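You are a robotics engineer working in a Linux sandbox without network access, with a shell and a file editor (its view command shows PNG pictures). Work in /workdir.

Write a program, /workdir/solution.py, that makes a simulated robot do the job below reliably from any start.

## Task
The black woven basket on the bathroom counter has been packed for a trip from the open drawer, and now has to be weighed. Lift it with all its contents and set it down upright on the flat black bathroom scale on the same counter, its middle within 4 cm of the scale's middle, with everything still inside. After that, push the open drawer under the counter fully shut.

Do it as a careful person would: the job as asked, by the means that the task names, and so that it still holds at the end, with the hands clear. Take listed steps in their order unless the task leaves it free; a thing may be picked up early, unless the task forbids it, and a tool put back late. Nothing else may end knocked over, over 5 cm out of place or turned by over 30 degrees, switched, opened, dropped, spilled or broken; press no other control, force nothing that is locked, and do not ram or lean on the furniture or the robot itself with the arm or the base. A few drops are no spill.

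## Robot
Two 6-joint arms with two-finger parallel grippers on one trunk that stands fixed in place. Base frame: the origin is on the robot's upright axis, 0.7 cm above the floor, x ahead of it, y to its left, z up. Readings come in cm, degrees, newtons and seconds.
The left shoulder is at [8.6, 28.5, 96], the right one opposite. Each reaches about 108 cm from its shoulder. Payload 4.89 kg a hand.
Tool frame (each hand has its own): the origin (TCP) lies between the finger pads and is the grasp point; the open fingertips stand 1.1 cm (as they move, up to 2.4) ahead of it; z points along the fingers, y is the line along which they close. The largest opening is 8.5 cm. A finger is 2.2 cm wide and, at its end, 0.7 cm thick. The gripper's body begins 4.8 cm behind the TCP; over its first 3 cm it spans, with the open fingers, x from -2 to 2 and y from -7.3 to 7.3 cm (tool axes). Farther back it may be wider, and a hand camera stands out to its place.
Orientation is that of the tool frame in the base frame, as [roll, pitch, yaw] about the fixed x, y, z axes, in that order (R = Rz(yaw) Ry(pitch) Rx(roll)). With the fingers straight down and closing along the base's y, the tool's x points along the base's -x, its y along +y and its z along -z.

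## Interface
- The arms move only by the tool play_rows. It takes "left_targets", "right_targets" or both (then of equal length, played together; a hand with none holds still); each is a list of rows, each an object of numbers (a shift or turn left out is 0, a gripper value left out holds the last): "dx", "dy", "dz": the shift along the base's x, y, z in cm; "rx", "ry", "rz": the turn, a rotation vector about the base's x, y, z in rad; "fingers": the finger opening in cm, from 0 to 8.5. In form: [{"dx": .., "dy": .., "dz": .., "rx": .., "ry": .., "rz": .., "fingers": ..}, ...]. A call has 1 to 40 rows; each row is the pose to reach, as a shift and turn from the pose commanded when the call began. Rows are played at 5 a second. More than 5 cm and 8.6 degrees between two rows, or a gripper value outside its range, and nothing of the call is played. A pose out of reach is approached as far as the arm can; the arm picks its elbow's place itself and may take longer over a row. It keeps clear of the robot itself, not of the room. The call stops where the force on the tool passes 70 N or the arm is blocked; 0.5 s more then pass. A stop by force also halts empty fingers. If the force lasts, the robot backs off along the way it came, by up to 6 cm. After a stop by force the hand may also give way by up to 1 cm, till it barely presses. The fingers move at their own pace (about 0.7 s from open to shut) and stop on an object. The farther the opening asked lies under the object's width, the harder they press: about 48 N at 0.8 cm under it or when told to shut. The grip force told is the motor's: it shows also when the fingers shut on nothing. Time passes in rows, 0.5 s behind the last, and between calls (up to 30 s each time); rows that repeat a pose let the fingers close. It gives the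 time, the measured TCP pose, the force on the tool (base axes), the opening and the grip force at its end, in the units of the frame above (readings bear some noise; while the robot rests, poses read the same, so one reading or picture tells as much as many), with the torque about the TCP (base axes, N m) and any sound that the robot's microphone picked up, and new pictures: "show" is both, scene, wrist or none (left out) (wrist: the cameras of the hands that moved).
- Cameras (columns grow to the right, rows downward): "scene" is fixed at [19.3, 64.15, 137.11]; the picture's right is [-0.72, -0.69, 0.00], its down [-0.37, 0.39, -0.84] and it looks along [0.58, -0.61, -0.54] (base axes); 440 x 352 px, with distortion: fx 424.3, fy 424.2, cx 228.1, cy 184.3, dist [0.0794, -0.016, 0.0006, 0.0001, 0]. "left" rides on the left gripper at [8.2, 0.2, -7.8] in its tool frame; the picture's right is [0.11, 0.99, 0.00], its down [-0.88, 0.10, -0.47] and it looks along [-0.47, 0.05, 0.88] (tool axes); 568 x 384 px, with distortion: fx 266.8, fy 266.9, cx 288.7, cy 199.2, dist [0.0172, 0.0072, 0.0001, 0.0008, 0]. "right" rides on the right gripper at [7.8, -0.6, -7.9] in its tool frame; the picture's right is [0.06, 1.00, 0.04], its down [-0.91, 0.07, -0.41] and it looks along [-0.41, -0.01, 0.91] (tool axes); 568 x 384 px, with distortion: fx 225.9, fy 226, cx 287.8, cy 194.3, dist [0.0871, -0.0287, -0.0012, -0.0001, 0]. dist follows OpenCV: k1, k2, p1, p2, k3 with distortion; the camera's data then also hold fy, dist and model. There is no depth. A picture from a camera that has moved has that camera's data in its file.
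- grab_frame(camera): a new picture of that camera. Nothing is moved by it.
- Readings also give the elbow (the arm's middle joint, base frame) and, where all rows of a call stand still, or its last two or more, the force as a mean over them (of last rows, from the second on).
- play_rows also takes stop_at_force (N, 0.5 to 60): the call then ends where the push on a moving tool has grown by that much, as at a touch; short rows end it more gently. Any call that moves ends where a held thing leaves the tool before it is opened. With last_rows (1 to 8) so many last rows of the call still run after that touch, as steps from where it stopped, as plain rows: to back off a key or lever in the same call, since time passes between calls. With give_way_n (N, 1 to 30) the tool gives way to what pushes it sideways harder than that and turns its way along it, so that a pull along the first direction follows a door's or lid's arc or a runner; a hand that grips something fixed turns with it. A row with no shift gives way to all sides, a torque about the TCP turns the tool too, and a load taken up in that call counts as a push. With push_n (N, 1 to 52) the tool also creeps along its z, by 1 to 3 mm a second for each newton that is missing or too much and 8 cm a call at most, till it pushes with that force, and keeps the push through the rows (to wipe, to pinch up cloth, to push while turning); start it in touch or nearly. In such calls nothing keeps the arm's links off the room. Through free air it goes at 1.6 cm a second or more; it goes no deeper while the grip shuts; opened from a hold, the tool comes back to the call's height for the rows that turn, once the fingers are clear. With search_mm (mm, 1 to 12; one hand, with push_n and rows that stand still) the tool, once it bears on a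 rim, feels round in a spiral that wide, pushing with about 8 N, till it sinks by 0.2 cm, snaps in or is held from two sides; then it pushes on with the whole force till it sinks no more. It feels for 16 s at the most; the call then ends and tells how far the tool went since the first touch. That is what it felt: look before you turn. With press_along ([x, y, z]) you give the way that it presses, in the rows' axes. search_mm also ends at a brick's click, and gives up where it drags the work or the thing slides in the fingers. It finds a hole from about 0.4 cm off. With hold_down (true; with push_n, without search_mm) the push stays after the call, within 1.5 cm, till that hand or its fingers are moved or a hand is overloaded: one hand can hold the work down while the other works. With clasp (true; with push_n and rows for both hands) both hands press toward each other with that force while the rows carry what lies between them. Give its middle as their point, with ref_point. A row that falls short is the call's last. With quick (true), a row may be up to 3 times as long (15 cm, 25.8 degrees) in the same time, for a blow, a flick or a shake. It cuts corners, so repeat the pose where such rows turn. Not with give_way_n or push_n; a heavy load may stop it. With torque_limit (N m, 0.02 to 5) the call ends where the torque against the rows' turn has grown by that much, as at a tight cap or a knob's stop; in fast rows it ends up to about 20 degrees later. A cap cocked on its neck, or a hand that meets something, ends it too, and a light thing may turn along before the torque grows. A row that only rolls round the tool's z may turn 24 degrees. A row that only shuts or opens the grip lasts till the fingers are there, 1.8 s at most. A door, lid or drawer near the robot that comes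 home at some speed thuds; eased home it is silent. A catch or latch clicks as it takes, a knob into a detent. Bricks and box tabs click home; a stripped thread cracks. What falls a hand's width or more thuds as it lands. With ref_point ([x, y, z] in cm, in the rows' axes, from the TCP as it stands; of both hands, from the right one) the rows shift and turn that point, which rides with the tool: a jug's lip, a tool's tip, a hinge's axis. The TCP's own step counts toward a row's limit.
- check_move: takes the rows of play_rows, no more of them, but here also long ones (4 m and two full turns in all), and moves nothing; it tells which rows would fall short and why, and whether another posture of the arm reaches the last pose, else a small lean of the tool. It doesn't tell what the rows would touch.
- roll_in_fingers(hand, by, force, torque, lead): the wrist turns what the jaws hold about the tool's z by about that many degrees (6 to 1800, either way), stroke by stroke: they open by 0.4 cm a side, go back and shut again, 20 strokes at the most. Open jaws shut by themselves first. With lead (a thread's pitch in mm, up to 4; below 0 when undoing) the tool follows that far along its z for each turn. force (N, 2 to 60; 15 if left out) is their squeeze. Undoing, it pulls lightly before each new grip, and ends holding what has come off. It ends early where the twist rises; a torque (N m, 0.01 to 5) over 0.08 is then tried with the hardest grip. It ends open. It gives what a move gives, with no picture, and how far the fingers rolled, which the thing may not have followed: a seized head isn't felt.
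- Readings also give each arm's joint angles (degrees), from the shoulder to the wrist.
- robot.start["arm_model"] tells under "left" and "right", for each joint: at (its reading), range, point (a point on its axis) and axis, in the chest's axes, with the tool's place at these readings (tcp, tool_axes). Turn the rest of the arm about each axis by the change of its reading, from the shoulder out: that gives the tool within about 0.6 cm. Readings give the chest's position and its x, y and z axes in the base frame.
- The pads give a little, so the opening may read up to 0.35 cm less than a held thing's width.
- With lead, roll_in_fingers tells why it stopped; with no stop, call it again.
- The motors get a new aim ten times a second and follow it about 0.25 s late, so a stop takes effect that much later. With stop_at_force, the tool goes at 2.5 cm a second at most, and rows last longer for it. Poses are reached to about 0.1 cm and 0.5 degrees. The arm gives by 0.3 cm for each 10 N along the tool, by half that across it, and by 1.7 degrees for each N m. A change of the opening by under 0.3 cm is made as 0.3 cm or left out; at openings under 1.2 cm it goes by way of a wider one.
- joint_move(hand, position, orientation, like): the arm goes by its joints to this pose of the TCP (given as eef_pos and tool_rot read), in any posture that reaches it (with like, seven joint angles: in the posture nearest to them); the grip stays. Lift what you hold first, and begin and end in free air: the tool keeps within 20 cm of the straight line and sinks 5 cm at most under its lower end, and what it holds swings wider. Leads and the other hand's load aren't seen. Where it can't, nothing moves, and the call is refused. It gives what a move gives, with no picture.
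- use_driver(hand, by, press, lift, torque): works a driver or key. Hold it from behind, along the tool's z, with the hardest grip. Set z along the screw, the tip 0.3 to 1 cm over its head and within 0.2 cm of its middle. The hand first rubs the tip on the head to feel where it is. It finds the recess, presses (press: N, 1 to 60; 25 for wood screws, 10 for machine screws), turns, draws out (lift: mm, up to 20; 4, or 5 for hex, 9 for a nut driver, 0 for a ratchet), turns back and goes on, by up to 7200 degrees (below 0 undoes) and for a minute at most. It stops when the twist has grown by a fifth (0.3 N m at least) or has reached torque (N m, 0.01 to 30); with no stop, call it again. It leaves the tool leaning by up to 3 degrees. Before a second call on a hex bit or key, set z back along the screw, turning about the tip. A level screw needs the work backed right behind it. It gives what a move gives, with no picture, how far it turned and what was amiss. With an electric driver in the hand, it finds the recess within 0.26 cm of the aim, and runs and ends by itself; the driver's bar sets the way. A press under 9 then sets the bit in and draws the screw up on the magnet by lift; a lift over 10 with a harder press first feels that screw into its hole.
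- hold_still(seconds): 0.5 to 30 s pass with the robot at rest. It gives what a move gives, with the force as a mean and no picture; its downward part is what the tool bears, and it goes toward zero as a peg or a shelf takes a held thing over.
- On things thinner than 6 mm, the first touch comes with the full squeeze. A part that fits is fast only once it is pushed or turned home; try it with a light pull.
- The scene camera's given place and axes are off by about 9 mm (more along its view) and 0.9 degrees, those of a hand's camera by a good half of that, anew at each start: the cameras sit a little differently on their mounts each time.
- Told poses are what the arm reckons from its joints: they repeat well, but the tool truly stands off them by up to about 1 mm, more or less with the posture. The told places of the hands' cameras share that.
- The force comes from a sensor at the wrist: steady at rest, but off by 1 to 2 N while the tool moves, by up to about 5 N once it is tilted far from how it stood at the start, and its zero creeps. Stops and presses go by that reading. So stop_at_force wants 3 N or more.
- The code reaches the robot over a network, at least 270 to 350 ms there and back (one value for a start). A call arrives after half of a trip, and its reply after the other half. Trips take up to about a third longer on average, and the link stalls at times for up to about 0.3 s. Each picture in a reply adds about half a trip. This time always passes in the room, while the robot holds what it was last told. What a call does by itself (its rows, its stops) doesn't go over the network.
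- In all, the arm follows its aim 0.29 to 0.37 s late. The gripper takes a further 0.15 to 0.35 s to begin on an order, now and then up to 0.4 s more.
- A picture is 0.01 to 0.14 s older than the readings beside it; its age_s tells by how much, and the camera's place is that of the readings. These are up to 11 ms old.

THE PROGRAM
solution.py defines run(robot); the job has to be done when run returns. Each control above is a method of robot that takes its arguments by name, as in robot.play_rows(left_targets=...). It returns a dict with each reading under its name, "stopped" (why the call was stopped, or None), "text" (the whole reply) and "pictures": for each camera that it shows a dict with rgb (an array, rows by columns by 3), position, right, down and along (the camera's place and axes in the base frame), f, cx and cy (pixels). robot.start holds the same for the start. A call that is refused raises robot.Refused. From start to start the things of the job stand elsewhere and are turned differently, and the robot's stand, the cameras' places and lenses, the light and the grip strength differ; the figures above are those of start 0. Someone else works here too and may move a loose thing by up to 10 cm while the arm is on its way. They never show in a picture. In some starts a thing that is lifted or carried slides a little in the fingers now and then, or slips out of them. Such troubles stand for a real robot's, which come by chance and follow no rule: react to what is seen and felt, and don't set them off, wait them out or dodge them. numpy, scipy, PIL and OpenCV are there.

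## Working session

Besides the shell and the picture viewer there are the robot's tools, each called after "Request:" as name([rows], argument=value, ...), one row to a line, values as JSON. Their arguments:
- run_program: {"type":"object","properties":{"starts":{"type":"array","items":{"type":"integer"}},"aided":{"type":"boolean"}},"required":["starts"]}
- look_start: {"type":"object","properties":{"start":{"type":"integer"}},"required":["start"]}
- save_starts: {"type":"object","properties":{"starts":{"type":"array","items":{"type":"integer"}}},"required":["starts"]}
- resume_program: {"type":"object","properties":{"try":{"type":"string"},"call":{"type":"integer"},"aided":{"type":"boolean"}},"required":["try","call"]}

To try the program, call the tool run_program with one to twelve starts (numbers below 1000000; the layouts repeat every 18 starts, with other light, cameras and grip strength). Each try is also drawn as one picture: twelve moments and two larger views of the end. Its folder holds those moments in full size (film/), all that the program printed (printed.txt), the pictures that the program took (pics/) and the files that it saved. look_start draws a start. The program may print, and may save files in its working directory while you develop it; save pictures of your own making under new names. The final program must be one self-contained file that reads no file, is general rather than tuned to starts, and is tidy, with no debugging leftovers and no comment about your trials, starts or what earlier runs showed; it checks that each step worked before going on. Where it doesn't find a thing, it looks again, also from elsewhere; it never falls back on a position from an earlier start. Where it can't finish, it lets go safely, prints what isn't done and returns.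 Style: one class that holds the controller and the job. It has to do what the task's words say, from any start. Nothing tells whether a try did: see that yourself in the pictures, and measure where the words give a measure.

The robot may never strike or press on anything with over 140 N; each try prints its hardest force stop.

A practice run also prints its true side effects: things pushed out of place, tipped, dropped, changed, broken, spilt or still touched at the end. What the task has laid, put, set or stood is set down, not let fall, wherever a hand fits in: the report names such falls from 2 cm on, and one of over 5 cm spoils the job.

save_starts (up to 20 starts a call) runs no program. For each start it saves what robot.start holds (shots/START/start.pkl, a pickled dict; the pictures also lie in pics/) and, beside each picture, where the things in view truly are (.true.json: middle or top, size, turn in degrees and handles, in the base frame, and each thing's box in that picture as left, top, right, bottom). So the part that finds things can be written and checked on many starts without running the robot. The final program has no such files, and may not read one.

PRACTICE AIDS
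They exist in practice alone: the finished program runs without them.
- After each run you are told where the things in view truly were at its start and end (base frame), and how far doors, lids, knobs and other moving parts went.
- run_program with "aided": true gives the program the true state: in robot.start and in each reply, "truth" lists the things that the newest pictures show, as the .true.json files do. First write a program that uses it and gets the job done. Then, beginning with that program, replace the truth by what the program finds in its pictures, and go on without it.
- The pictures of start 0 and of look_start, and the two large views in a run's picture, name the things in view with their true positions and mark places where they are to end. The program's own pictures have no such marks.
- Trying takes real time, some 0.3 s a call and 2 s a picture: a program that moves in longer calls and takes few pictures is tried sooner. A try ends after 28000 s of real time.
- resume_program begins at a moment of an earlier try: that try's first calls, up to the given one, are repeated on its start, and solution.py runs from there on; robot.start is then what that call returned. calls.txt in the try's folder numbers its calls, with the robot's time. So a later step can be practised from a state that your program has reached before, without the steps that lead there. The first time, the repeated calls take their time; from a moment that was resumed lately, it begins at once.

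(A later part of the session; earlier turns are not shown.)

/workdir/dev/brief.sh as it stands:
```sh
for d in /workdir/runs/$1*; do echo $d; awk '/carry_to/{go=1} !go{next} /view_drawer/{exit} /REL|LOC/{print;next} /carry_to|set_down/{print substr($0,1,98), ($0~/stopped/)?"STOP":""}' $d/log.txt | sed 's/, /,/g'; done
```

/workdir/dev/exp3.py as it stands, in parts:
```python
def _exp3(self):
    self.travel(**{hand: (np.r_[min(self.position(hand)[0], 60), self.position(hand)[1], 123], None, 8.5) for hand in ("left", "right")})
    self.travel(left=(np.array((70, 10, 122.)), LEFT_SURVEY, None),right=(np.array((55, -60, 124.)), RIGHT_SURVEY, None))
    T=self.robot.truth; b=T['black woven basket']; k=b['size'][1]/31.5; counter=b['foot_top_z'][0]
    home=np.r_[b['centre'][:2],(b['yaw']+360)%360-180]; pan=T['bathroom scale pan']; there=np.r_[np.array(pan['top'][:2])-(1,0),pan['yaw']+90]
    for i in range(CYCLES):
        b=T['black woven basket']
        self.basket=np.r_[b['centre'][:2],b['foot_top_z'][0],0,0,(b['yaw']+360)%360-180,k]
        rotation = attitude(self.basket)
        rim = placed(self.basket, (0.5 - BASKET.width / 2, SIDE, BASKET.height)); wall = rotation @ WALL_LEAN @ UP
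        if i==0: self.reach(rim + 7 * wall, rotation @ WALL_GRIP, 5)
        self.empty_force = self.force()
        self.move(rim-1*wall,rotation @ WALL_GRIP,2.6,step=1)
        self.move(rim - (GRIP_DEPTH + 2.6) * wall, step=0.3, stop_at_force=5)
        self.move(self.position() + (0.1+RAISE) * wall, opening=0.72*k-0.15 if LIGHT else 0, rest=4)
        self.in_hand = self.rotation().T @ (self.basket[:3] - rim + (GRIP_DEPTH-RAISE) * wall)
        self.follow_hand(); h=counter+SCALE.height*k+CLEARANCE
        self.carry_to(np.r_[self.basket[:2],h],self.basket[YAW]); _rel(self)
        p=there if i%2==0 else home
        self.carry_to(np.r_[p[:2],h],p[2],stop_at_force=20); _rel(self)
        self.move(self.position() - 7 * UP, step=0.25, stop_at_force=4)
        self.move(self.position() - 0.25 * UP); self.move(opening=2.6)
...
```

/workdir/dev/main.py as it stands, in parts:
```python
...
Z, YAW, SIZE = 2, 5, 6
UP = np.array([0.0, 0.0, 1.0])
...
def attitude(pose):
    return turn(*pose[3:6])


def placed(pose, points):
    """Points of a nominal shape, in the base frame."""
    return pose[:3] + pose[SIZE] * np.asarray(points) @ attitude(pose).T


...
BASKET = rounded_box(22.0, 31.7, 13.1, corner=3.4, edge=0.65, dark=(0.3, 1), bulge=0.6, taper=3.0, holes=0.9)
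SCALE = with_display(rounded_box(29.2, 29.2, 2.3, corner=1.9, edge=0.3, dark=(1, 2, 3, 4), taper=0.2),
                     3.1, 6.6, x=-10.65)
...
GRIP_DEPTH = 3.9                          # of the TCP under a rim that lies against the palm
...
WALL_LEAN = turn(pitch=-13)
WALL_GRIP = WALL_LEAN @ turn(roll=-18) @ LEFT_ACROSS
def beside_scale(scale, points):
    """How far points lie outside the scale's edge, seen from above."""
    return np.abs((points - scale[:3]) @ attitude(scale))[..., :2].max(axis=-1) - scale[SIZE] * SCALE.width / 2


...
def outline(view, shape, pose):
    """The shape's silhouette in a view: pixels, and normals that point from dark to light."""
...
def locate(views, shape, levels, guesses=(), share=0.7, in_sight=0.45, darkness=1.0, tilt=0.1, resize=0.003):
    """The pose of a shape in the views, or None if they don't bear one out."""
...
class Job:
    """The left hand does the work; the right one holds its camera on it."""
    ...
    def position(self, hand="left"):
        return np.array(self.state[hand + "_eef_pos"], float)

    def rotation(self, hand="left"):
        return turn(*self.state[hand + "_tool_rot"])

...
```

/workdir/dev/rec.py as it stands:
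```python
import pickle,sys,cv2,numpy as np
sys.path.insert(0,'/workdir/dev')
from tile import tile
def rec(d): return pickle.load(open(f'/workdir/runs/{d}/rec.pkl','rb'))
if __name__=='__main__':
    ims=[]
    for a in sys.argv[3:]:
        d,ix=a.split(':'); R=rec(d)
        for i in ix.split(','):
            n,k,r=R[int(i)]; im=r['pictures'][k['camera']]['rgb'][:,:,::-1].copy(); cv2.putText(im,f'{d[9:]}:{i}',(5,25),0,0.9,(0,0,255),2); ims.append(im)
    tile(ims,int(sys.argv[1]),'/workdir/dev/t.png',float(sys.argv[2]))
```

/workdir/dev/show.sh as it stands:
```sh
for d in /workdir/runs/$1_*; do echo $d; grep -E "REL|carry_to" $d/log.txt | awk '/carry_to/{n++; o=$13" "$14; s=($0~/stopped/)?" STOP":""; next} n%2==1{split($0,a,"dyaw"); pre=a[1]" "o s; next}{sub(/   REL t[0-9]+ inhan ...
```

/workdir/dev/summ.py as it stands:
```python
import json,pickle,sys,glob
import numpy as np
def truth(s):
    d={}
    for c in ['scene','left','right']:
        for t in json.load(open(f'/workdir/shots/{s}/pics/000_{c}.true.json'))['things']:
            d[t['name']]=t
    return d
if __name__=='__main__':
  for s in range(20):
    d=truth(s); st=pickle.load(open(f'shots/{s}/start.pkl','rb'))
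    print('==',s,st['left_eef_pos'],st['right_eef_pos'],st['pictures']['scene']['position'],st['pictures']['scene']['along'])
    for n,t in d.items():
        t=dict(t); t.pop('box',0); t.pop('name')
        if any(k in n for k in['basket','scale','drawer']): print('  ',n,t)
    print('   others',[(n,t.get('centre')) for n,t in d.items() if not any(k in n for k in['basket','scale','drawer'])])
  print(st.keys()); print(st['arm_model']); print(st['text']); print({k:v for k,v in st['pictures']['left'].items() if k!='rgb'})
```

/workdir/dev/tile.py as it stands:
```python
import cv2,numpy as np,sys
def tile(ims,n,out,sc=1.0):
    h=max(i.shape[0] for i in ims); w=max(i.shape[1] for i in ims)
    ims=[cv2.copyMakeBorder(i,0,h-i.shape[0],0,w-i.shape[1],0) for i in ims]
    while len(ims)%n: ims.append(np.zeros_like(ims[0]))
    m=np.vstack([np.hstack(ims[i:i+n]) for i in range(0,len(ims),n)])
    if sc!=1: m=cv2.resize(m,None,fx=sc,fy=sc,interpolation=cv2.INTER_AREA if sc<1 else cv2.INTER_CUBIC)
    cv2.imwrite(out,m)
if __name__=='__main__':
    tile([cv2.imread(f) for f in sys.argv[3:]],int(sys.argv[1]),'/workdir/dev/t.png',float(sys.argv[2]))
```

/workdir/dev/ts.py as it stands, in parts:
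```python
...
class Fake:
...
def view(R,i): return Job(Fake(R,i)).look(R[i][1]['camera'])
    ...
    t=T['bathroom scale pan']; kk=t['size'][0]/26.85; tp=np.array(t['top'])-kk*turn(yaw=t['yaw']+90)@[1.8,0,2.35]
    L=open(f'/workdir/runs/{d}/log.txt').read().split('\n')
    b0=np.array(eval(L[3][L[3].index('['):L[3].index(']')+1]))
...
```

```bash
cd /workdir && for s in 119 112 120; do echo == $s; grep -E "REL|LEG|carry_to" runs/024_start$s/log.txt | awk '/carry_to/{print substr($0,1,92), ($0~/stopped/)?"STOP " substr($0,index($0,"stopped"),70):""; next}{print}' | sed 's/, /,/g' | cut -c1-170 | head -70 | awk -v s=$s '{ if (s==119 || $0~/STOP|LEG/) print }'; done
```

```text
== 119
18 carry_to_scale 34.3 [59.0,-27.2,84.12] [0.6,1.0,-8.7] [-0.21,0.9,-0.06] 0.68 93.1 [ 
19 carry_to_scale 36.4 [59.48,-25.25,84.66] [1.3,0.9,-7.4] [-0.07,0.96,-0.02] 0.68 92. STOP stopped in row 3 (left hand): TOUCH
   REL t36 inhand [9.18,0.63,-2.62] dyaw -0.4 tilt 1 ft [-9.1,3.8] | [-1.2,-6.0,3.0] 7 1 [0.1,4.4,0.1] 84 1 [2.9,4.5,3.0] 263 1
   REL t48 inhand [11.64,0.69,-13.27] dyaw -0.5 tilt 0 ft [-19.2,-6.8] | [-1.2,-6.0,3.0] 8 0 [0.1,4.5,0.2] 84 0 [3.0,4.6,3.1] 263 0
37 carry_to_scale 75.5 [59.34,-25.4,84.07] [1.3,0.3,-8.5] [-0.11,0.99,-0.07] 0.68 93.0 
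38 carry_to_scale 77.7 [59.98,-23.19,84.85] [2.2,0.8,-4.9] [0.0,0.61,-0.05] 1.09 4.9 [ STOP stopped in row 3 (left hand): TOUCH
   REL t78 inhand [8.92,1.17,-3.27] dyaw 1.7 tilt 4 ft [-9.9,3.8] | [-0.9,-5.9,3.1] 9 4 [-0.2,4.6,0.3] 85 4 [3.3,4.5,2.9] 261 4
   REL t89 inhand [11.55,0.82,-13.23] dyaw -0.5 tilt 0 ft [-19.1,-6.7] | [-1.3,-6.1,3.0] 7 0 [0.1,4.5,0.2] 83 0 [3.5,4.2,3.1] 258 0
56 carry_to_scale 117.6 [59.73,-23.07,84.68] [1.1,0.4,-7.4] [-0.06,1.0,-0.06] 0.68 92. 
57 carry_to_scale 134.3 [69.4,14.34,87.03] [-0.1,0.3,-6.3] [0.17,0.7,0.0] 0.68 92.9 [7 
   REL t134 inhand [9.27,0.58,-3.16] dyaw -0.7 tilt 2 ft [-9.9,3.6] | [-1.3,-6.0,3.1] 7 2 [0.1,4.5,0.1] 83 2 [3.5,4.3,3.0] 258 2
   REL t145 inhand [11.7,0.7,-13.9] dyaw -2.1 tilt 0 ft [-20.0,-7.6] | [-1.3,-6.1,3.0] 7 0 [0.0,4.5,0.2] 84 0 [3.4,4.2,3.1] 259 0
  LEG 0 [77.9,14.3,76.2]
78 carry_to_scale 173.9 [69.18,14.48,86.65] [1.5,0.7,-8.2] [-0.1,1.02,-0.07] 0.68 92.2 
79 carry_to_scale 175.7 [69.06,13.1,86.87] [1.2,0.5,0.8] [0.01,0.1,0.0] 0.75 0.5 [78.4 STOP stopped in row 3 (left hand): TOUCH
   REL t176 inhand [9.28,0.83,-3.43] dyaw 1.5 tilt 0 ft [-9.6,2.8] | [-1.3,-6.2,3.0] 7 0 [0.1,4.4,0.2] 83 0 [3.5,4.1,3.1] 258 0
   REL t187 inhand [11.7,0.48,-13.84] dyaw -0.6 tilt 0 ft [-20.0,-7.6] | [-1.3,-6.2,3.0] 6 0 [0.1,4.4,0.2] 83 0 [3.5,4.0,3.1] 258 0
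97 carry_to_scale 211.2 [68.94,12.79,86.35] [1.1,0.8,-8.9] [-0.18,0.96,-0.09] 0.68 92. 
98 carry_to_scale 227.5 [58.41,-22.99,84.62] [1.2,1.1,-8.1] [-0.18,1.01,-0.07] 0.68 92 
   REL t228 inhand [9.11,0.8,-2.21] dyaw -0.6 tilt 1 ft [-8.5,4.6] | [-1.5,-6.3,3.0] 6 2 [0.0,4.4,0.2] 83 1 [3.4,4.0,3.2] 258 1
   REL t240 inhand [11.64,0.79,-12.75] dyaw -0.7 tilt 0 ft [-18.6,-6.2] | [-1.5,-6.2,3.0] 6 0 [0.1,4.5,0.2] 83 0 [3.6,4.1,3.1] 258 0
  LEG 1 [77.9,14.3,76.2]
119 carry_to_scale 270.7 [58.14,-22.9,84.07] [1.0,1.0,-8.6] [-0.21,0.96,-0.07] 0.68 92 
120 carry_to_scale 275.0 [60.34,-15.72,84.9] [1.9,0.9,-8.0] [-0.15,1.12,-0.1] 0.68 92. STOP stopped in row 9 (left hand): TOUCH
   REL t275 inhand [9.15,0.72,-2.61] dyaw -1.3 tilt 2 ft [-9.0,4.3] | [-1.5,-6.3,2.9] 7 2 [0.1,4.4,0.2] 83 2 [3.5,4.0,3.2] 258 2
   REL t287 inhand [11.56,0.62,-13.39] dyaw -1.4 tilt 0 ft [-19.2,-6.8] | [-1.4,-6.2,3.0] 7 0 [0.1,4.4,0.2] 83 0 [3.6,4.0,3.1] 258 0
138 carry_to_scale 313.8 [60.17,-15.73,84.65] [1.3,1.2,-8.1] [-0.23,0.98,-0.1] 0.68 92 
139 carry_to_scale 319.9 [63.61,-4.48,86.6] [1.4,1.6,-8.0] [-0.23,1.05,-0.09] 0.68 92. STOP stopped in row 16 (left hand): TOUCH
   REL t320 inhand [9.14,0.64,-2.5] dyaw -1.2 tilt 1 ft [-8.8,4.0] | [-1.5,-6.3,3.0] 7 1 [0.1,4.4,0.2] 83 1 [3.5,4.1,3.1] 258 1
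   REL t331 inhand [11.69,0.39,-13.66] dyaw -1.1 tilt 7 ft [-21.7,-5.5] | [-1.4,-7.7,2.0] 2 7 [0.1,3.7,0.7] 82 7 [3.6,2.2,3.4] 258 7
157 carry_to_scale 359.1 [63.42,-4.51,86.88] [0.5,0.8,-8.8] [-0.2,0.96,-0.05] 0.71 92. 
158 carry_to_scale 361.4 [64.2,-2.13,87.02] [0.6,1.1,-6.6] [-0.25,0.99,-0.09] 0.71 92. STOP stopped in row 7 (left hand): TOUCH
   REL t361 inhand [9.42,1.22,-3.77] dyaw 0.6 tilt 6 ft [-11.6,4.2] | [-1.2,-8.0,2.2] 1 6 [0.3,3.6,0.7] 83 6 [3.9,1.9,3.4] 258 6
   REL t373 inhand [11.92,0.91,-14.34] dyaw 0.7 tilt 9 ft [-22.8,-5.7] | [-1.2,-9.1,1.6] 356 9 [0.3,3.1,0.8] 82 9 [4.1,0.4,3.2] 258 9
176 carry_to_scale 399.8 [64.25,-1.59,86.74] [-0.1,-0.3,-8.4] [0.01,0.83,0.01] 0.68 92 
177 carry_to_scale 406.3 [68.35,10.71,86.97] [1.2,0.1,-4.9] [0.03,0.61,-0.04] 1.12 5.5 STOP stopped in row 26 (left hand): TOUCH
   REL t406 inhand [8.85,1.43,-3.1] dyaw 1.9 tilt 4 ft [-9.9,3.8] | [-1.0,-8.7,3.0] 356 4 [0.2,3.2,0.2] 83 4 [4.3,0.9,2.8] 258 4
   REL t418 inhand [11.49,1.07,-12.95] dyaw -1.2 tilt 0 ft [-19.2,-6.8] | [-1.3,-8.9,3.0] 354 0 [0.4,3.0,0.2] 82 0 [4.3,0.5,3.1] 257 0
195 carry_to_scale 443.1 [67.98,10.91,87.3] [1.0,0.5,-8.6] [-0.05,0.99,-0.07] 0.68 92. 
196 carry_to_scale 446.5 [69.21,14.34,87.17] [0.6,-0.2,-7.6] [0.06,0.96,-0.02] 0.68 92 
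   REL t446 inhand [9.06,0.71,-2.11] dyaw -0.6 tilt 1 ft [-8.5,4.2] | [-1.5,-8.9,3.0] 354 1 [0.4,3.1,0.2] 82 1 [4.2,0.5,3.1] 256 0
   REL t459 inhand [11.46,0.77,-12.63] dyaw -0.6 tilt 0 ft [-18.8,-6.4] | [-1.4,-8.9,3.0] 354 0 [0.4,3.0,0.2] 82 0 [4.3,0.5,3.1] 256 0
  LEG 2 [77.9,14.3,76.2]
217 carry_to_scale 486.4 [68.8,14.49,86.57] [0.7,0.8,-9.0] [-0.13,0.91,-0.05] 0.68 93. 
218 carry_to_scale 503.3 [59.23,-23.16,84.44] [0.9,1.0,-7.7] [-0.09,1.0,-0.07] 0.68 92 
   REL t503 inhand [9.03,0.67,-2.1] dyaw -0.8 tilt 1 ft [-8.5,4.5] | [-1.4,-8.9,3.1] 354 1 [0.4,3.0,0.2] 82 1 [4.3,0.5,3.1] 256 1
   REL t515 inhand [11.57,0.79,-12.69] dyaw -0.9 tilt 0 ft [-18.8,-6.4] | [-1.4,-8.9,3.0] 354 0 [0.3,3.0,0.2] 82 0 [4.2,0.5,3.1] 256 0
  LEG 3 [77.9,14.3,76.2]
239 carry_to_scale 545.9 [59.02,-23.25,84.32] [1.2,0.7,-8.2] [-0.07,0.92,-0.04] 0.68 9 
240 carry_to_scale 562.8 [69.22,14.36,86.78] [0.6,-0.5,-8.0] [0.1,0.96,0.0] 0.68 92.4  
   REL t563 inhand [9.31,0.74,-3.01] dyaw -0.9 tilt 1 ft [-9.4,3.5] | [-1.6,-9.2,3.0] 351 1 [0.4,2.9,0.2] 81 1 [4.3,0.0,3.1] 254 1
   REL t574 inhand [11.56,0.76,-13.68] dyaw -0.9 tilt 0 ft [-19.7,-7.3] | [-1.6,-9.1,3.0] 351 0 [0.4,2.9,0.2] 81 0 [4.4,0.0,3.1] 254 0
  LEG 4 [77.9,14.3,76.2]
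261 carry_to_scale 603.8 [69.15,14.51,86.6] [1.2,-0.4,-8.1] [0.05,0.99,-0.07] 0.68 93. 
262 carry_to_scale 620.6 [58.56,-22.94,84.5] [1.2,0.5,-7.8] [0.01,1.06,-0.08] 0.68 92. 
   REL t621 inhand [9.09,0.65,-2.48] dyaw -1.1 tilt 1 ft [-8.8,4.1] | [-1.5,-9.2,3.1] 351 1 [0.5,3.0,0.3] 81 1 [4.4,-0.0,3.2] 255 1
   REL t632 inhand [11.63,0.88,-12.88] dyaw 0.2 tilt 0 ft [-19.0,-6.6] | [-1.6,-9.2,3.0] 350 0 [0.5,2.9,0.2] 80 0 [4.5,-0.1,3.1] 254 0
  LEG 5 [77.9,14.3,76.2]
283 carry_to_scale 663.4 [58.36,-22.98,84.27] [0.2,-0.4,-7.7] [0.11,0.88,-0.01] 0.68 9 
284 carry_to_scale 665.5 [58.98,-21.06,84.63] [0.7,1.0,-3.8] [-0.07,0.34,-0.02] 0.95 2 STOP stopped in row 3 (left hand): TOUCH
   REL t666 inhand [8.96,1.07,-3.07] dyaw 0.8 tilt 3 ft [-9.7,3.8] | [-1.3,-9.3,3.1] 351 3 [0.6,2.8,0.3] 81 3 [4.7,-0.2,2.9] 254 3
   REL t676 inhand [11.63,0.92,-12.96] dyaw -0.4 tilt 0 ft [-19.1,-6.7] | [-1.5,-9.2,3.0] 350 0 [0.6,2.8,0.2] 81 0 [4.6,-0.2,3.1] 254 0
302 carry_to_scale 703.1 [58.73,-21.03,84.08] [1.8,-0.4,-8.5] [0.09,1.08,-0.08] 0.68 9 
303 carry_to_scale 706.9 [60.47,-15.42,85.17] [0.8,0.1,-6.8] [0.08,1.04,-0.03] 0.68 93 STOP stopped in row 8 (left hand): TOUCH
   REL t707 inhand [9.14,0.56,-2.46] dyaw -1.4 tilt 2 ft [-9.1,4.6] | [-1.5,-9.4,2.7] 350 2 [0.6,2.9,0.3] 80 2 [4.7,-0.3,3.2] 253 2
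   REL t718 inhand [11.62,0.47,-13.36] dyaw -0.3 tilt 0 ft [-19.2,-6.8] | [-1.6,-9.2,3.0] 349 0 [0.6,2.8,0.2] 79 0 [4.8,-0.4,3.1] 252 0
321 carry_to_scale 745.4 [60.31,-15.57,85.14] [1.2,0.4,-6.1] [-0.05,0.6,-0.05] 1.39 5. 
   REL t745 inhand [8.7,0.99,-3.27] dyaw 1.8 tilt 6 ft [-10.3,4.1] | [-1.2,-9.2,3.1] 349 6 [0.5,2.9,0.2] 80 6 [5.3,-0.0,2.5] 255 6
   REL t757 inhand [11.52,0.68,-12.79] dyaw -1.1 tilt 0 ft [-18.9,-6.5] | [-1.4,-9.3,3.0] 350 0 [0.6,2.9,0.2] 80 0 [5.0,-0.3,3.1] 256 0
339 carry_to_scale 784.3 [59.96,-15.71,84.87] [0.9,0.7,-8.0] [-0.04,0.96,-0.03] 0.68 9 
== 112
19 carry_to_scale 34.7 [63.6,-8.7,96.89] [-1.2,0.0,-4.1] [-0.06,0.23,0.12] 1.25 5.6 [7 STOP stopped in row 3 (left hand): TOUCH
38 carry_to_scale 78.6 [65.21,0.92,98.5] [-1.5,0.2,-3.6] [-0.06,0.26,0.1] 1.4 5.8 [75. STOP stopped in row 12 (left hand): TOUCH
57 carry_to_scale 122.3 [66.49,9.77,98.9] [-1.0,-0.4,-7.6] [-0.12,0.79,0.1] 0.82 70.7  STOP stopped in row 14 (left hand): TOUCH
  LEG 0 [79.4,28.0,86.3]
98 carry_to_scale 212.5 [67.94,16.18,98.75] [-0.7,-0.3,-7.3] [-0.12,0.85,0.08] 0.82 70 STOP stopped in row 13 (left hand): TOUCH
  LEG 1 [79.4,28.0,86.3]
  LEG 2 [79.4,28.0,86.3]
  LEG 3 [79.4,28.0,86.3]
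  LEG 4 [79.4,28.0,86.3]
205 carry_to_scale 472.1 [68.6,24.01,98.84] [-2.1,-0.6,-7.1] [-0.09,0.67,0.11] 0.82 70 STOP stopped in row 5 (left hand): TOUCH
  LEG 5 [79.4,28.0,86.3]
  LEG 6 [79.4,28.0,86.3]
== 120
19 carry_to_scale 38.5 [68.91,-9.99,91.16] [-0.6,-1.2,-8.9] [-0.03,0.83,0.05] 1.13 18. STOP stopped in row 8 (left hand): TOUCH
38 carry_to_scale 89.0 [73.06,5.35,92.51] [1.9,-1.2,3.5] [0.21,-0.02,0.1] 1.21 1.9 [83 STOP stopped in row 21 (left hand): TOUCH
57 carry_to_scale 127.6 [73.94,6.48,92.56] [-0.2,-0.1,2.1] [0.44,0.7,0.08] 0.74 20.0 [ STOP stopped in row 5 (left hand): TOUCH
76 carry_to_scale 170.8 [76.32,18.09,92.44] [0.0,-1.4,-5.1] [0.33,0.8,0.07] 0.74 19.7  STOP stopped in row 20 (left hand): TOUCH
  LEG 0 [85.5,20.1,80.7]
98 carry_to_scale 211.3 [75.96,17.18,92.47] [-0.7,-2.4,-7.3] [0.24,0.8,0.03] 1.01 19.5 STOP stopped in row 4 (left hand): TOUCH
117 carry_to_scale 253.2 [73.46,8.89,92.99] [-1.0,-2.6,-4.8] [0.47,0.6,0.09] 0.82 20.1 STOP stopped in row 13 (left hand): TOUCH
151 carry_to_scale 325.3 [71.84,3.11,92.72] [-0.7,-2.6,0.3] [0.17,0.6,0.12] 0.82 19.5  STOP stopped in row 12 (left hand): TOUCH
170 carry_to_scale 369.8 [70.02,-4.86,92.24] [0.0,-2.0,-8.2] [0.08,0.91,0.06] 0.97 18. STOP stopped in row 19 (left hand): TOUCH
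189 carry_to_scale 413.8 [68.82,-9.48,91.86] [-1.3,-1.6,-4.1] [0.08,0.34,0.14] 1.79 5. STOP stopped in row 11 (left hand): TOUCH
  LEG 1 [85.5,20.1,80.7]
  LEG 2 [85.5,20.1,80.7]
252 carry_to_scale 562.1 [74.96,13.05,92.89] [0.1,-2.3,-6.3] [0.16,0.76,-0.01] 0.9 19. STOP stopped in row 9 (left hand): TOUCH
  LEG 3 [85.5,20.1,80.7]
  LEG 4 [85.5,20.1,80.7]
  LEG 5 [85.5,20.1,80.7]
```

```bash
cd /workdir && for s in 119 112 120; do echo == $s; grep -E "carry_to|set_down" runs/024_start$s/log.txt | sed 's/, /,/g' | awk '{print $1,$2,$3,$4,$5,$6,$7,$8,$11,($0~/stopped/)?"STOP":""}' | head -16; done
```

```text
== 119
18 carry_to_scale 34.3 [59.0,-27.2,84.12] [0.6,1.0,-8.7] [-0.21,0.9,-0.06] 0.68 93.1 1 
19 carry_to_scale 36.4 [59.48,-25.25,84.66] [1.3,0.9,-7.4] [-0.07,0.96,-0.02] 0.68 92.8 1 STOP
20 set_down_basket 38.4 [59.4,-25.34,83.93] [-0.6,-0.1,-4.1] [-0.16,0.87,-0.05] 0.68 92.6 2 STOP
21 set_down_basket 39.7 [59.35,-25.33,83.93] [0.2,-0.8,-4.0] [-0.36,0.79,0.0] 0.68 92.6 2 
37 carry_to_scale 75.5 [59.34,-25.4,84.07] [1.3,0.3,-8.5] [-0.11,0.99,-0.07] 0.68 93.0 1 
38 carry_to_scale 77.7 [59.98,-23.19,84.85] [2.2,0.8,-4.9] [0.0,0.61,-0.05] 1.09 4.9 4 STOP
39 set_down_basket 79.8 [59.88,-23.25,83.78] [0.9,-0.5,-5.6] [-0.04,0.93,0.01] 0.68 93.0 2 STOP
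40 set_down_basket 81.2 [59.84,-23.18,83.77] [-1.0,-0.4,-0.5] [0.05,0.68,0.06] 0.68 92.8 2 
56 carry_to_scale 117.6 [59.73,-23.07,84.68] [1.1,0.4,-7.4] [-0.06,1.0,-0.06] 0.68 92.7 1 
57 carry_to_scale 134.3 [69.4,14.34,87.03] [-0.1,0.3,-6.3] [0.17,0.7,0.0] 0.68 92.9 2 
58 set_down_basket 135.8 [69.36,14.34,86.86] [2.4,-0.1,-3.7] [0.46,0.69,-0.16] 0.68 92.7 1 STOP
59 set_down_basket 137.1 [69.34,14.29,86.79] [1.1,-1.5,1.1] [0.76,0.61,-0.13] 0.68 93.1 1 
78 carry_to_scale 173.9 [69.18,14.48,86.65] [1.5,0.7,-8.2] [-0.1,1.02,-0.07] 0.68 92.2 1 
79 carry_to_scale 175.7 [69.06,13.1,86.87] [1.2,0.5,0.8] [0.01,0.1,0.0] 0.75 0.5 0 STOP
80 set_down_basket 177.0 [69.04,13.2,86.88] [0.7,0.4,-2.8] [-0.05,0.2,-0.03] 0.68 92.0 0 STOP
81 set_down_basket 178.4 [69.02,13.16,86.86] [-0.2,-0.4,-1.9] [0.35,0.24,-0.05] 0.68 92.7 0 
== 112
18 carry_to_scale 32.9 [63.32,-10.13,95.63] [-1.0,-0.7,-7.5] [-0.08,0.76,0.07] 0.74 70.2 1 
19 carry_to_scale 34.7 [63.6,-8.7,96.89] [-1.2,0.0,-4.1] [-0.06,0.23,0.12] 1.25 5.6 3 STOP
20 set_down_basket 36.7 [63.6,-8.79,95.85] [-1.1,-0.1,-7.4] [-0.22,0.77,0.07] 0.82 71.0 2 STOP
21 set_down_basket 38.0 [63.6,-8.71,95.85] [-1.8,-2.8,-0.1] [0.51,0.66,0.13] 0.82 70.9 2 
37 carry_to_scale 73.2 [63.39,-8.82,95.62] [-1.0,-0.6,-7.7] [-0.11,0.74,0.08] 0.74 70.2 1 
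38 carry_to_scale 78.6 [65.21,0.92,98.5] [-1.5,0.2,-3.6] [-0.06,0.26,0.1] 1.4 5.8 9 STOP
39 set_down_basket 80.9 [65.18,0.9,97.19] [-1.2,-1.1,-5.7] [0.01,0.78,0.05] 0.82 70.5 7 STOP
40 set_down_basket 82.2 [65.15,0.9,97.16] [-1.3,-2.3,-1.5] [-0.09,0.55,-0.02] 0.82 70.4 7 
56 carry_to_scale 117.6 [64.81,1.2,98.44] [-0.9,0.3,-7.9] [-0.25,0.79,0.04] 0.74 70.3 5 
57 carry_to_scale 122.3 [66.49,9.77,98.9] [-1.0,-0.4,-7.6] [-0.12,0.79,0.1] 0.82 70.7 1 STOP
58 set_down_basket 124.5 [66.43,9.71,97.86] [-0.4,-0.5,-4.5] [-0.09,0.72,0.09] 0.82 70.6 1 STOP
59 set_down_basket 125.8 [66.4,9.7,97.85] [-0.9,-0.5,0.3] [-0.05,0.63,0.1] 0.82 69.8 1 
75 carry_to_scale 160.6 [65.93,9.58,98.69] [-0.3,-0.1,-7.4] [-0.11,0.89,0.04] 0.74 69.9 1 
76 carry_to_scale 168.5 [69.72,25.92,98.78] [-1.1,-0.8,-7.7] [-0.07,0.76,0.1] 0.74 70.9 1 
77 set_down_basket 170.8 [69.73,25.98,97.55] [-1.1,0.4,-6.1] [-0.37,0.7,0.08] 0.74 70.5 1 STOP
78 set_down_basket 172.1 [69.73,25.98,97.51] [-1.1,-0.9,-0.4] [-0.49,0.6,0.06] 0.74 71.1 1 
== 120
18 carry_to_scale 35.1 [67.34,-14.81,89.9] [-0.5,-1.6,-8.3] [0.07,0.86,0.07] 0.86 19.4 2 
19 carry_to_scale 38.5 [68.91,-9.99,91.16] [-0.6,-1.2,-8.9] [-0.03,0.83,0.05] 1.13 18.3 5 STOP
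20 set_down_basket 41.4 [68.82,-10.09,89.32] [0.2,-1.5,-7.4] [-0.02,0.83,0.04] 0.86 19.6 0 STOP
21 set_down_basket 42.7 [68.92,-10.02,89.18] [-0.1,-0.4,-2.5] [-0.06,0.47,0.07] 0.82 19.8 0 
37 carry_to_scale 81.1 [68.96,-10.61,91.14] [-0.3,-1.7,-8.5] [0.05,0.91,0.06] 0.86 19.8 5 
38 carry_to_scale 89.0 [73.06,5.35,92.51] [1.9,-1.2,3.5] [0.21,-0.02,0.1] 1.21 1.9 0 STOP
39 set_down_basket 90.3 [73.01,5.38,92.49] [0.0,-1.7,2.2] [0.15,0.06,0.14] 0.74 20.1 0 STOP
40 set_down_basket 91.7 [73.01,5.38,92.49] [-0.5,-1.2,5.3] [0.11,0.13,0.12] 0.74 19.4 0 
56 carry_to_scale 125.5 [73.54,4.62,92.28] [-0.4,-1.5,-3.2] [0.71,0.63,0.07] 0.74 19.5 5 
57 carry_to_scale 127.6 [73.94,6.48,92.56] [-0.2,-0.1,2.1] [0.44,0.7,0.08] 0.74 20.0 0 STOP
58 set_down_basket 128.9 [73.9,6.48,92.56] [0.2,-1.6,1.9] [0.44,0.48,0.03] 0.74 19.4 0 STOP
59 set_down_basket 130.3 [73.86,6.47,92.55] [0.1,-1.9,4.9] [0.27,0.6,0.11] 0.74 19.5 0 
75 carry_to_scale 165.2 [74.48,7.48,92.32] [-0.2,-3.1,-4.1] [0.56,0.54,0.01] 0.82 20.2 6 
76 carry_to_scale 170.8 [76.32,18.09,92.44] [0.0,-1.4,-5.1] [0.33,0.8,0.07] 0.74 19.7 6 STOP
77 set_down_basket 172.4 [76.27,18.0,92.28] [-0.1,-1.5,-4.6] [0.56,0.67,0.05] 0.74 19.4 6 STOP
78 set_down_basket 173.8 [76.31,17.98,92.15] [0.0,-1.8,-0.8] [1.02,0.58,0.07] 0.7 19.6 6 
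```

```bash
cd /workdir && awk '$1==20{p=1} $1==96{exit} p' runs/024_start120/log.txt | sed 's/, /,/g' | awk '/LOC|REL/{print substr($0,1,100);next}{print $1,$2,$3,$4,$5,$7,$8,$9,$10,$11,($0~/stopped/)?"STOP":""}'
```

```text
20 set_down_basket 41.4 [68.82,-10.09,89.32] [0.2,-1.5,-7.4] 0.86 19.6 [78.5,-9.5,86.2] -180.0 0 STOP
21 set_down_basket 42.7 [68.92,-10.02,89.18] [-0.1,-0.4,-2.5] 0.82 19.8 [78.6,-9.4,86.2] -180.0 0 
22 release_basket 46.2 [68.84,-10.03,89.07] [-0.1,-1.5,0.6] 2.61 0.0 [78.6,-9.4,86.2] -180.0 0 
23 release_basket 51.7 [66.28,-11.1,99.52] [-0.7,-1.5,0.3] 2.61 0.1 [78.6,-9.4,86.2] -180.0 0 
   REL t52 inhand [12.27,-0.01,-13.47] dyaw -2.2 tilt 0 ft [-19.9,-6.8] | [-1.1,-6.5,3.1] 8 0 [-0.3,
24 inspect_basket 53.7 [69.4,-3.43,114.34] [-1.4,-2.5,1.3] 8.5 0.0 [78.6,-9.4,86.2] -180.0 0 
  LOC basket 1 [78.36,-9.31,80.35,0.0,-0.0,0.27,0.99] sight 0.93 share 0.78 score 0.33 
27 inspect_scale 58.3 [65.61,40.34,115.88] [-0.9,-2.5,1.3] 8.5 0.0 [78.6,-9.4,86.2] -180.0 0 
  LOC scale 2 [85.72,20.23,79.57,-0.02,-0.01,1.07,0.99] sight 0.63 share 0.88 score 0.40 
30 grip_basket 63.2 [66.35,-9.9,100.11] [-0.8,-2.0,1.4] 4.99 0.1 [78.6,-9.4,86.2] -180.0 0 
32 grip_basket 67.8 [68.11,-9.86,92.92] [-0.9,-1.9,1.3] 4.99 0.1 [78.6,-9.4,86.2] -180.0 0 
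33 grip_basket 69.7 [68.1,-9.86,92.93] [-0.9,-1.8,1.7] 2.61 0.1 [78.6,-9.4,86.2] -180.0 0 
34 grip_basket 73.9 [69.02,-9.8,88.81] [-1.8,-1.5,2.0] 2.61 0.1 [78.6,-9.4,86.2] -180.0 0 STOP
36 grip_basket 76.5 [68.9,-9.82,88.93] [-0.4,-1.4,1.5] 0.7 20.0 [78.5,-9.4,86.2] -180.0 0 
37 carry_to_scale 81.1 [68.96,-10.61,91.14] [-0.3,-1.7,-8.5] 0.86 19.8 [78.6,-10.1,88.2] 180.0 5 
38 carry_to_scale 89.0 [73.06,5.35,92.51] [1.9,-1.2,3.5] 1.21 1.9 [83.1,6.0,88.5] -177.0 0 STOP
   REL t89 inhand [10.05,0.48,-4.02] dyaw 2.0 tilt 0 ft [-10.6,2.6] | [-1.1,-6.4,3.2] 8 0 [-0.1,4.9,
39 set_down_basket 90.3 [73.01,5.38,92.49] [0.0,-1.7,2.2] 0.74 20.1 [82.9,5.7,88.5] -179.0 0 STOP
40 set_down_basket 91.7 [73.01,5.38,92.49] [-0.5,-1.2,5.3] 0.74 19.4 [82.9,5.7,88.5] -179.0 0 
41 release_basket 93.9 [73.01,5.4,92.49] [-0.6,-1.4,1.3] 2.65 0.0 [82.9,5.7,88.5] -179.0 0 
42 release_basket 99.5 [70.66,5.35,102.94] [-0.6,-1.9,0.7] 2.65 0.1 [82.9,5.7,88.5] -179.0 0 
   REL t100 inhand [12.23,0.16,-14.45] dyaw 0.0 tilt 0 ft [-21.0,-7.8] | [-1.2,-6.4,3.2] 8 0 [-0.2,4
43 inspect_basket 101.4 [73.6,12.05,117.3] [-0.8,-2.6,1.2] 8.5 0.0 [82.9,5.7,88.5] -179.0 0 
  LOC basket 1 [83.56,5.93,82.23,6.72,-6.11,4.28,0.99] sight 0.93 share 0.83 score 0.50 
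46 inspect_scale 105.3 [65.69,40.24,115.53] [-0.8,-2.7,1.4] 8.5 0.0 [82.9,5.7,88.5] -179.0 0 
  LOC scale 2 [85.57,20.36,79.81,-0.0,0.0,1.12,0.99] sight 0.37 share 0.94 score 0.37 
49 grip_basket 109.8 [69.8,2.0,100.48] [-0.4,-1.5,0.5] 5.03 0.0 [82.9,5.7,88.5] -179.0 0 
51 grip_basket 114.6 [72.21,3.11,93.49] [-0.3,-2.2,1.3] 4.99 0.1 [82.9,5.7,88.5] -179.0 0 
52 grip_basket 116.4 [72.21,3.1,93.49] [-0.3,-2.1,1.1] 2.65 0.1 [82.9,5.7,88.5] -179.0 0 
53 grip_basket 119.5 [73.04,3.44,91.06] [0.0,-1.7,0.4] 2.65 0.0 [82.8,5.7,88.5] -180.0 0 STOP
55 grip_basket 122.4 [72.9,3.49,91.09] [-0.6,-0.6,0.7] 0.94 19.2 [82.5,5.9,88.8] -179.0 2 
56 carry_to_scale 125.5 [73.54,4.62,92.28] [-0.4,-1.5,-3.2] 0.74 19.5 [83.1,6.9,89.5] -178.0 5 
57 carry_to_scale 127.6 [73.94,6.48,92.56] [-0.2,-0.1,2.1] 0.74 20.0 [83.7,8.9,88.5] -176.0 0 STOP
   REL t128 inhand [9.92,1.74,-4.03] dyaw -0.2 tilt 0 ft [-10.7,2.5] | [-1.2,-6.4,3.2] 8 0 [-0.2,4.9
58 set_down_basket 128.9 [73.9,6.48,92.56] [0.2,-1.6,1.9] 0.74 19.4 [83.7,8.9,88.5] -177.0 0 STOP
59 set_down_basket 130.3 [73.86,6.47,92.55] [0.1,-1.9,4.9] 0.74 19.5 [83.6,8.9,88.5] -177.0 0 
60 release_basket 133.4 [73.87,6.46,92.47] [0.1,-1.8,1.1] 2.61 0.0 [83.7,8.9,88.5] -177.0 0 
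61 release_basket 138.9 [71.36,6.39,102.97] [-0.3,-2.0,0.7] 2.65 0.1 [83.7,8.9,88.5] -177.0 0 
   REL t139 inhand [12.27,1.82,-14.63] dyaw -1.1 tilt 0 ft [-21.1,-7.9] | [-1.0,-6.5,3.2] 8 0 [-0.2,
62 inspect_basket 140.9 [74.57,13.71,117.58] [-1.0,-2.2,2.0] 8.5 0.1 [83.7,8.9,88.5] -177.0 0 
  LOC basket 1 [84.24,9.27,82.36,6.23,-5.84,7.33,0.99] sight 0.93 share 0.73 score 0.44 
65 inspect_scale 144.8 [65.55,40.36,115.79] [-1.0,-2.4,1.9] 8.5 0.0 [83.7,8.9,88.5] -177.0 0 
  LOC scale 2 [85.58,20.34,79.84,-0.0,0.0,1.06,0.99] sight 0.33 share 0.95 score 0.32 
68 grip_basket 148.9 [70.81,4.86,100.74] [-0.3,-1.9,0.8] 5.03 0.1 [83.7,8.9,88.5] -177.0 0 
70 grip_basket 153.7 [73.0,5.98,93.59] [0.1,-2.3,1.2] 5.03 0.0 [83.7,8.9,88.5] -177.0 0 
71 grip_basket 155.9 [73.0,5.98,93.59] [0.1,-2.1,0.9] 2.65 0.1 [83.7,8.9,88.5] -177.0 0 
72 grip_basket 159.2 [74.07,6.43,90.83] [0.2,-2.2,2.5] 2.65 0.0 [83.6,8.9,88.5] -177.0 0 STOP
74 grip_basket 162.1 [73.91,6.39,90.81] [-0.5,-3.5,1.0] 0.94 19.2 [83.4,9.0,88.8] -176.0 2 
75 carry_to_scale 165.2 [74.48,7.48,92.32] [-0.2,-3.1,-4.1] 0.82 20.2 [83.9,10.0,89.7] -175.0 6 
76 carry_to_scale 170.8 [76.32,18.09,92.44] [0.0,-1.4,-5.1] 0.74 19.7 [85.9,19.7,89.9] -180.0 6 STOP
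   REL t171 inhand [9.6,1.29,-2.65] dyaw -2.0 tilt 6 ft [-10.9,5.9] | [-1.1,-6.0,3.9] 8 6 [-0.2,4.9,
77 set_down_basket 172.4 [76.27,18.0,92.28] [-0.1,-1.5,-4.6] 0.74 19.4 [85.9,19.6,89.9] 180.0 6 STOP
78 set_down_basket 173.8 [76.31,17.98,92.15] [0.0,-1.8,-0.8] 0.7 19.6 [85.9,19.6,89.8] 180.0 6 
79 release_basket 175.6 [76.38,18.0,92.07] [-0.5,-2.1,0.9] 2.61 0.1 [86.1,19.3,88.5] 178.0 0 
80 release_basket 181.2 [73.69,17.85,102.72] [-0.4,-2.1,1.1] 2.61 0.0 [86.1,19.3,88.5] 178.0 0 
   REL t181 inhand [12.19,1.26,-14.43] dyaw -3.7 tilt 0 ft [-20.8,-7.6] | [-1.1,-6.3,3.2] 6 0 [-0.2,
81 inspect_basket 183.3 [76.91,24.87,117.36] [-0.9,-2.8,1.6] 8.5 0.1 [86.1,19.3,88.5] 178.0 0 
  LOC basket 1 [86.03,19.38,82.57,0.0,0.0,-2.07,0.99] sight 0.93 share 0.78 score 0.45 
84 inspect_scale 186.8 [65.57,40.3,115.82] [-0.4,-2.8,1.7] 8.5 0.1 [86.1,19.3,88.5] 178.0 0 
  LOC scale 2 [85.33,20.21,79.68,0.0,0.0,1.24,0.99] sight 0.44 share 0.94 score 0.46 
LEG 0 [85.5,20.1,80.7]        
87 inspect_basket 190.2 [77.04,25.41,116.56] [-1.2,-2.5,1.2] 8.5 0.1 [86.1,19.3,88.5] 178.0 0 
  LOC basket 1 [86.02,19.4,82.55,0.0,0.0,-2.33,0.99] sight 0.93 share 0.79 score 0.46 
90 grip_basket 193.5 [73.98,19.36,102.39] [-0.5,-1.9,1.6] 4.99 0.0 [86.1,19.3,88.5] 178.0 0 
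92 grip_basket 198.3 [75.72,19.35,95.08] [-0.4,-1.9,2.0] 4.99 0.1 [86.1,19.3,88.5] 178.0 0 
93 grip_basket 200.1 [75.73,19.36,95.08] [-0.5,-2.0,1.9] 2.61 0.1 [86.1,19.3,88.5] 178.0 0 
94 grip_basket 204.2 [76.57,19.24,91.15] [-0.7,-2.5,2.1] 2.61 0.1 [86.1,19.3,88.5] 178.0 0 STOP
```

```bash
cd /workdir/dev && cat > tt.py <<'EOF'
from ts import *
import re
def leaning(basket, scale, level):
    gaps = beside_scale(scale, placed(basket, BASKET.foot))
    middle = beside_scale(scale, basket[:3])
    if gaps.min() > 1 or middle < -3:
        return []
    slope = SCALE.height * scale[SIZE] / gaps.max()
    roll = np.degrees(slope) * np.sign((scale - basket)[:3] @ attitude(basket)[:, 1])
    return [np.r_[basket[:2], level + slope * (gaps.max() - middle), roll, 0, basket[YAW:]]]
P=lambda l:np.array(eval(l[l.index('['):l.index(']')+1]))
for d in sorted(glob.glob('/workdir/runs/02[234]_*')):
    d=os.path.basename(d); R=rec(d); L=open(f'/workdir/runs/{d}/log.txt').read().split('\n')
    b=None;sc=None;counter=None;hand=None
    for j,l in enumerate(L):
        w=l.split()
        if 'LOC scale' in l and 'NONE' not in l: sc=P(l)
        if 'LOC basket' in l and counter is None: counter=P(l)[Z]; k=P(l)[SIZE]
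        if len(w)>1 and w[1]=='set_down_basket':
            jb=Job(Fake(R,int(w[0])+1)); Rb=jb.rotation()@WALL_GRIP.T
            hand=np.r_[jb.position()+GRIP_DEPTH*Rb@WALL_LEAN@UP-k*Rb@np.array((0.5-BASKET.width/2,-0.5,BASKET.height)),Rotation.from_matrix(Rb).as_euler('xyz',degrees=True),k]
        if len(w)>1 and w[1]=='inspect_basket' and hand is not None:
            i=int(w[0]); g=leaning(hand,sc,counter); h=hand; hand=None
            if not g: continue
            T={x['name']:x for x in (R[i+2][2]['truth']['things'] if isinstance(R[i+2][2]['truth'],dict) else R[i+2][2]['truth'])}['black woven basket']
            old=[P(x) for x in L[j+1:j+3] if 'LOC' in x][-1]
            vr,vl=view(R,i+1),view(R,i+2); lv=[(counter+p*2.3*k,k) for p in (0,.5,1)]
            def show(p): 
                if p is None: return 'None'
                return '%s r%.1f p%.1f dy%.1f'%(placed(p,(0,0,6.55))-T['centre'],p[3],p[4],(p[5]-T['yaw'])%360-180)
            print(d[:3],d[9:],i,'tilt',T['tilt'],'mid %.1f'%beside_scale(sc,h[:3]),'| old',show(old),'| L',show(locate([vl],BASKET,lv,g,share=.6)),'| LR',show(locate([vl,vr],BASKET,lv,g,share=.6)))
EOF
python3 tt.py
```

```text
022 112 24 tilt 7 mid 7.3 | old [-0.5 -0.1  0.4] r5.9 p0.0 dy0.4 | L [-0.5 -0.2  0.6] r6.9 p0.0 dy0.7 | LR [-0.4 -0.1  0.7] r6.9 p0.0 dy-0.2
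024 112 43 tilt 7 mid 9.2 | old [-0.5 -0.1  0.3] r4.8 p-0.1 dy0.6 | L [-0.5 -0.2  0.2] r6.3 p-0.0 dy0.7 | LR [-0.4 -0.   0.4] r6.3 p0.0 dy-1.0
024 112 62 tilt 10 mid 0.2 | old [-0.4 -0.1  0.2] r9.0 p0.0 dy-0.2 | L [-0.4 -0.1  0.2] r10.5 p0.0 dy0.1 | LR [-0.5  0.4  0.9] r10.5 p0.0 dy0.6
024 119 144 tilt 7 mid 5.3 | old [-0.2 -0.3 -0.6] r7.1 p0.0 dy1.2 | L [-0.2 -0.3 -0.8] r7.3 p0.0 dy1.3 | LR [-0.2 -0.3 -0.8] r7.3 p-0.0 dy1.4
024 119 163 tilt 9 mid 2.9 | old [-0.2 -0.3 -0.6] r8.6 p-1.1 dy1.2 | L [-0.1 -0.3 -0.8] r8.5 p-0.0 dy0.5 | LR [-0.2 -0.  -0.3] r8.6 p0.0 dy0.6
024 120 43 tilt 0 mid -0.3 | old [ 0.  -0.6  0.1] r6.7 p-6.1 dy3.3 | L [-0.6 -0.9  1.1] r11.1 p-0.0 dy4.8 | LR [-0.5 -0.5 -0. ] r0.0 p-0.0 dy2.3
024 120 62 tilt 0 mid -1.7 | old [-0.  -0.4  0.3] r6.2 p-5.8 dy4.3 | L [-0.6  0.4  1. ] r0.0 p-0.0 dy2.8 | LR [-0.7 -0.6 -0. ] r0.0 p-0.0 dy4.6
024 120 156 tilt 0 mid 1.9 | old [ 0.2 -0.4 -0.1] r1.5 p-3.2 dy1.0 | L [-0.2  0.1  0.7] r0.0 p-0.0 dy0.6 | LR [-0.2 -0.5 -0.3] r0.0 p0.0 dy0.7
024 120 175 tilt 6 mid 9.1 | old [ 0.3 -0.4 -0.2] r7.1 p-1.8 dy0.3 | L [ 0.4 -0.4 -0.3] r6.2 p0.0 dy-0.5 | LR [-0.3  0.2  0.9] r6.2 p0.0 dy-1.1
```

```bash
cd /workdir/dev && cat > tv.py <<'EOF'
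from ts import *
R=rec('024_start120'); ims=[]
for i,fitp in ((45,[83.56,5.93,82.23,6.72,-6.11,4.28,0.99]),(64,[84.24,9.27,82.36,6.23,-5.84,7.33,0.99])):
  for q in (i,i-1):
    t=R[i][2]['truth']; T={x['name']:x for x in (t['things'] if isinstance(t,dict) else t)}['black woven basket']
    p=np.r_[np.array(T['centre'])-(0,0,6.5),0,0,T['yaw']+180,0.99]; v=view(R,q)
    im=R[q][2]['pictures'][R[q][1]['camera']]['rgb'][:,:,::-1].copy(); im=np.uint8(255*(im/255)**0.7); im[v.usable<.5]//=2
    for pp,c in ((p,(0,255,0)),(np.array(fitp),(0,0,255))):
        for x in outline(v,BASKET,pp)[0]: cv2.circle(im,tuple(np.int32(x).tolist()),1,c,-1)
    ims.append(im)
tile(ims,2,'t.png',1.2)
EOF
python3 tv.py
```

```text
(no output)
```

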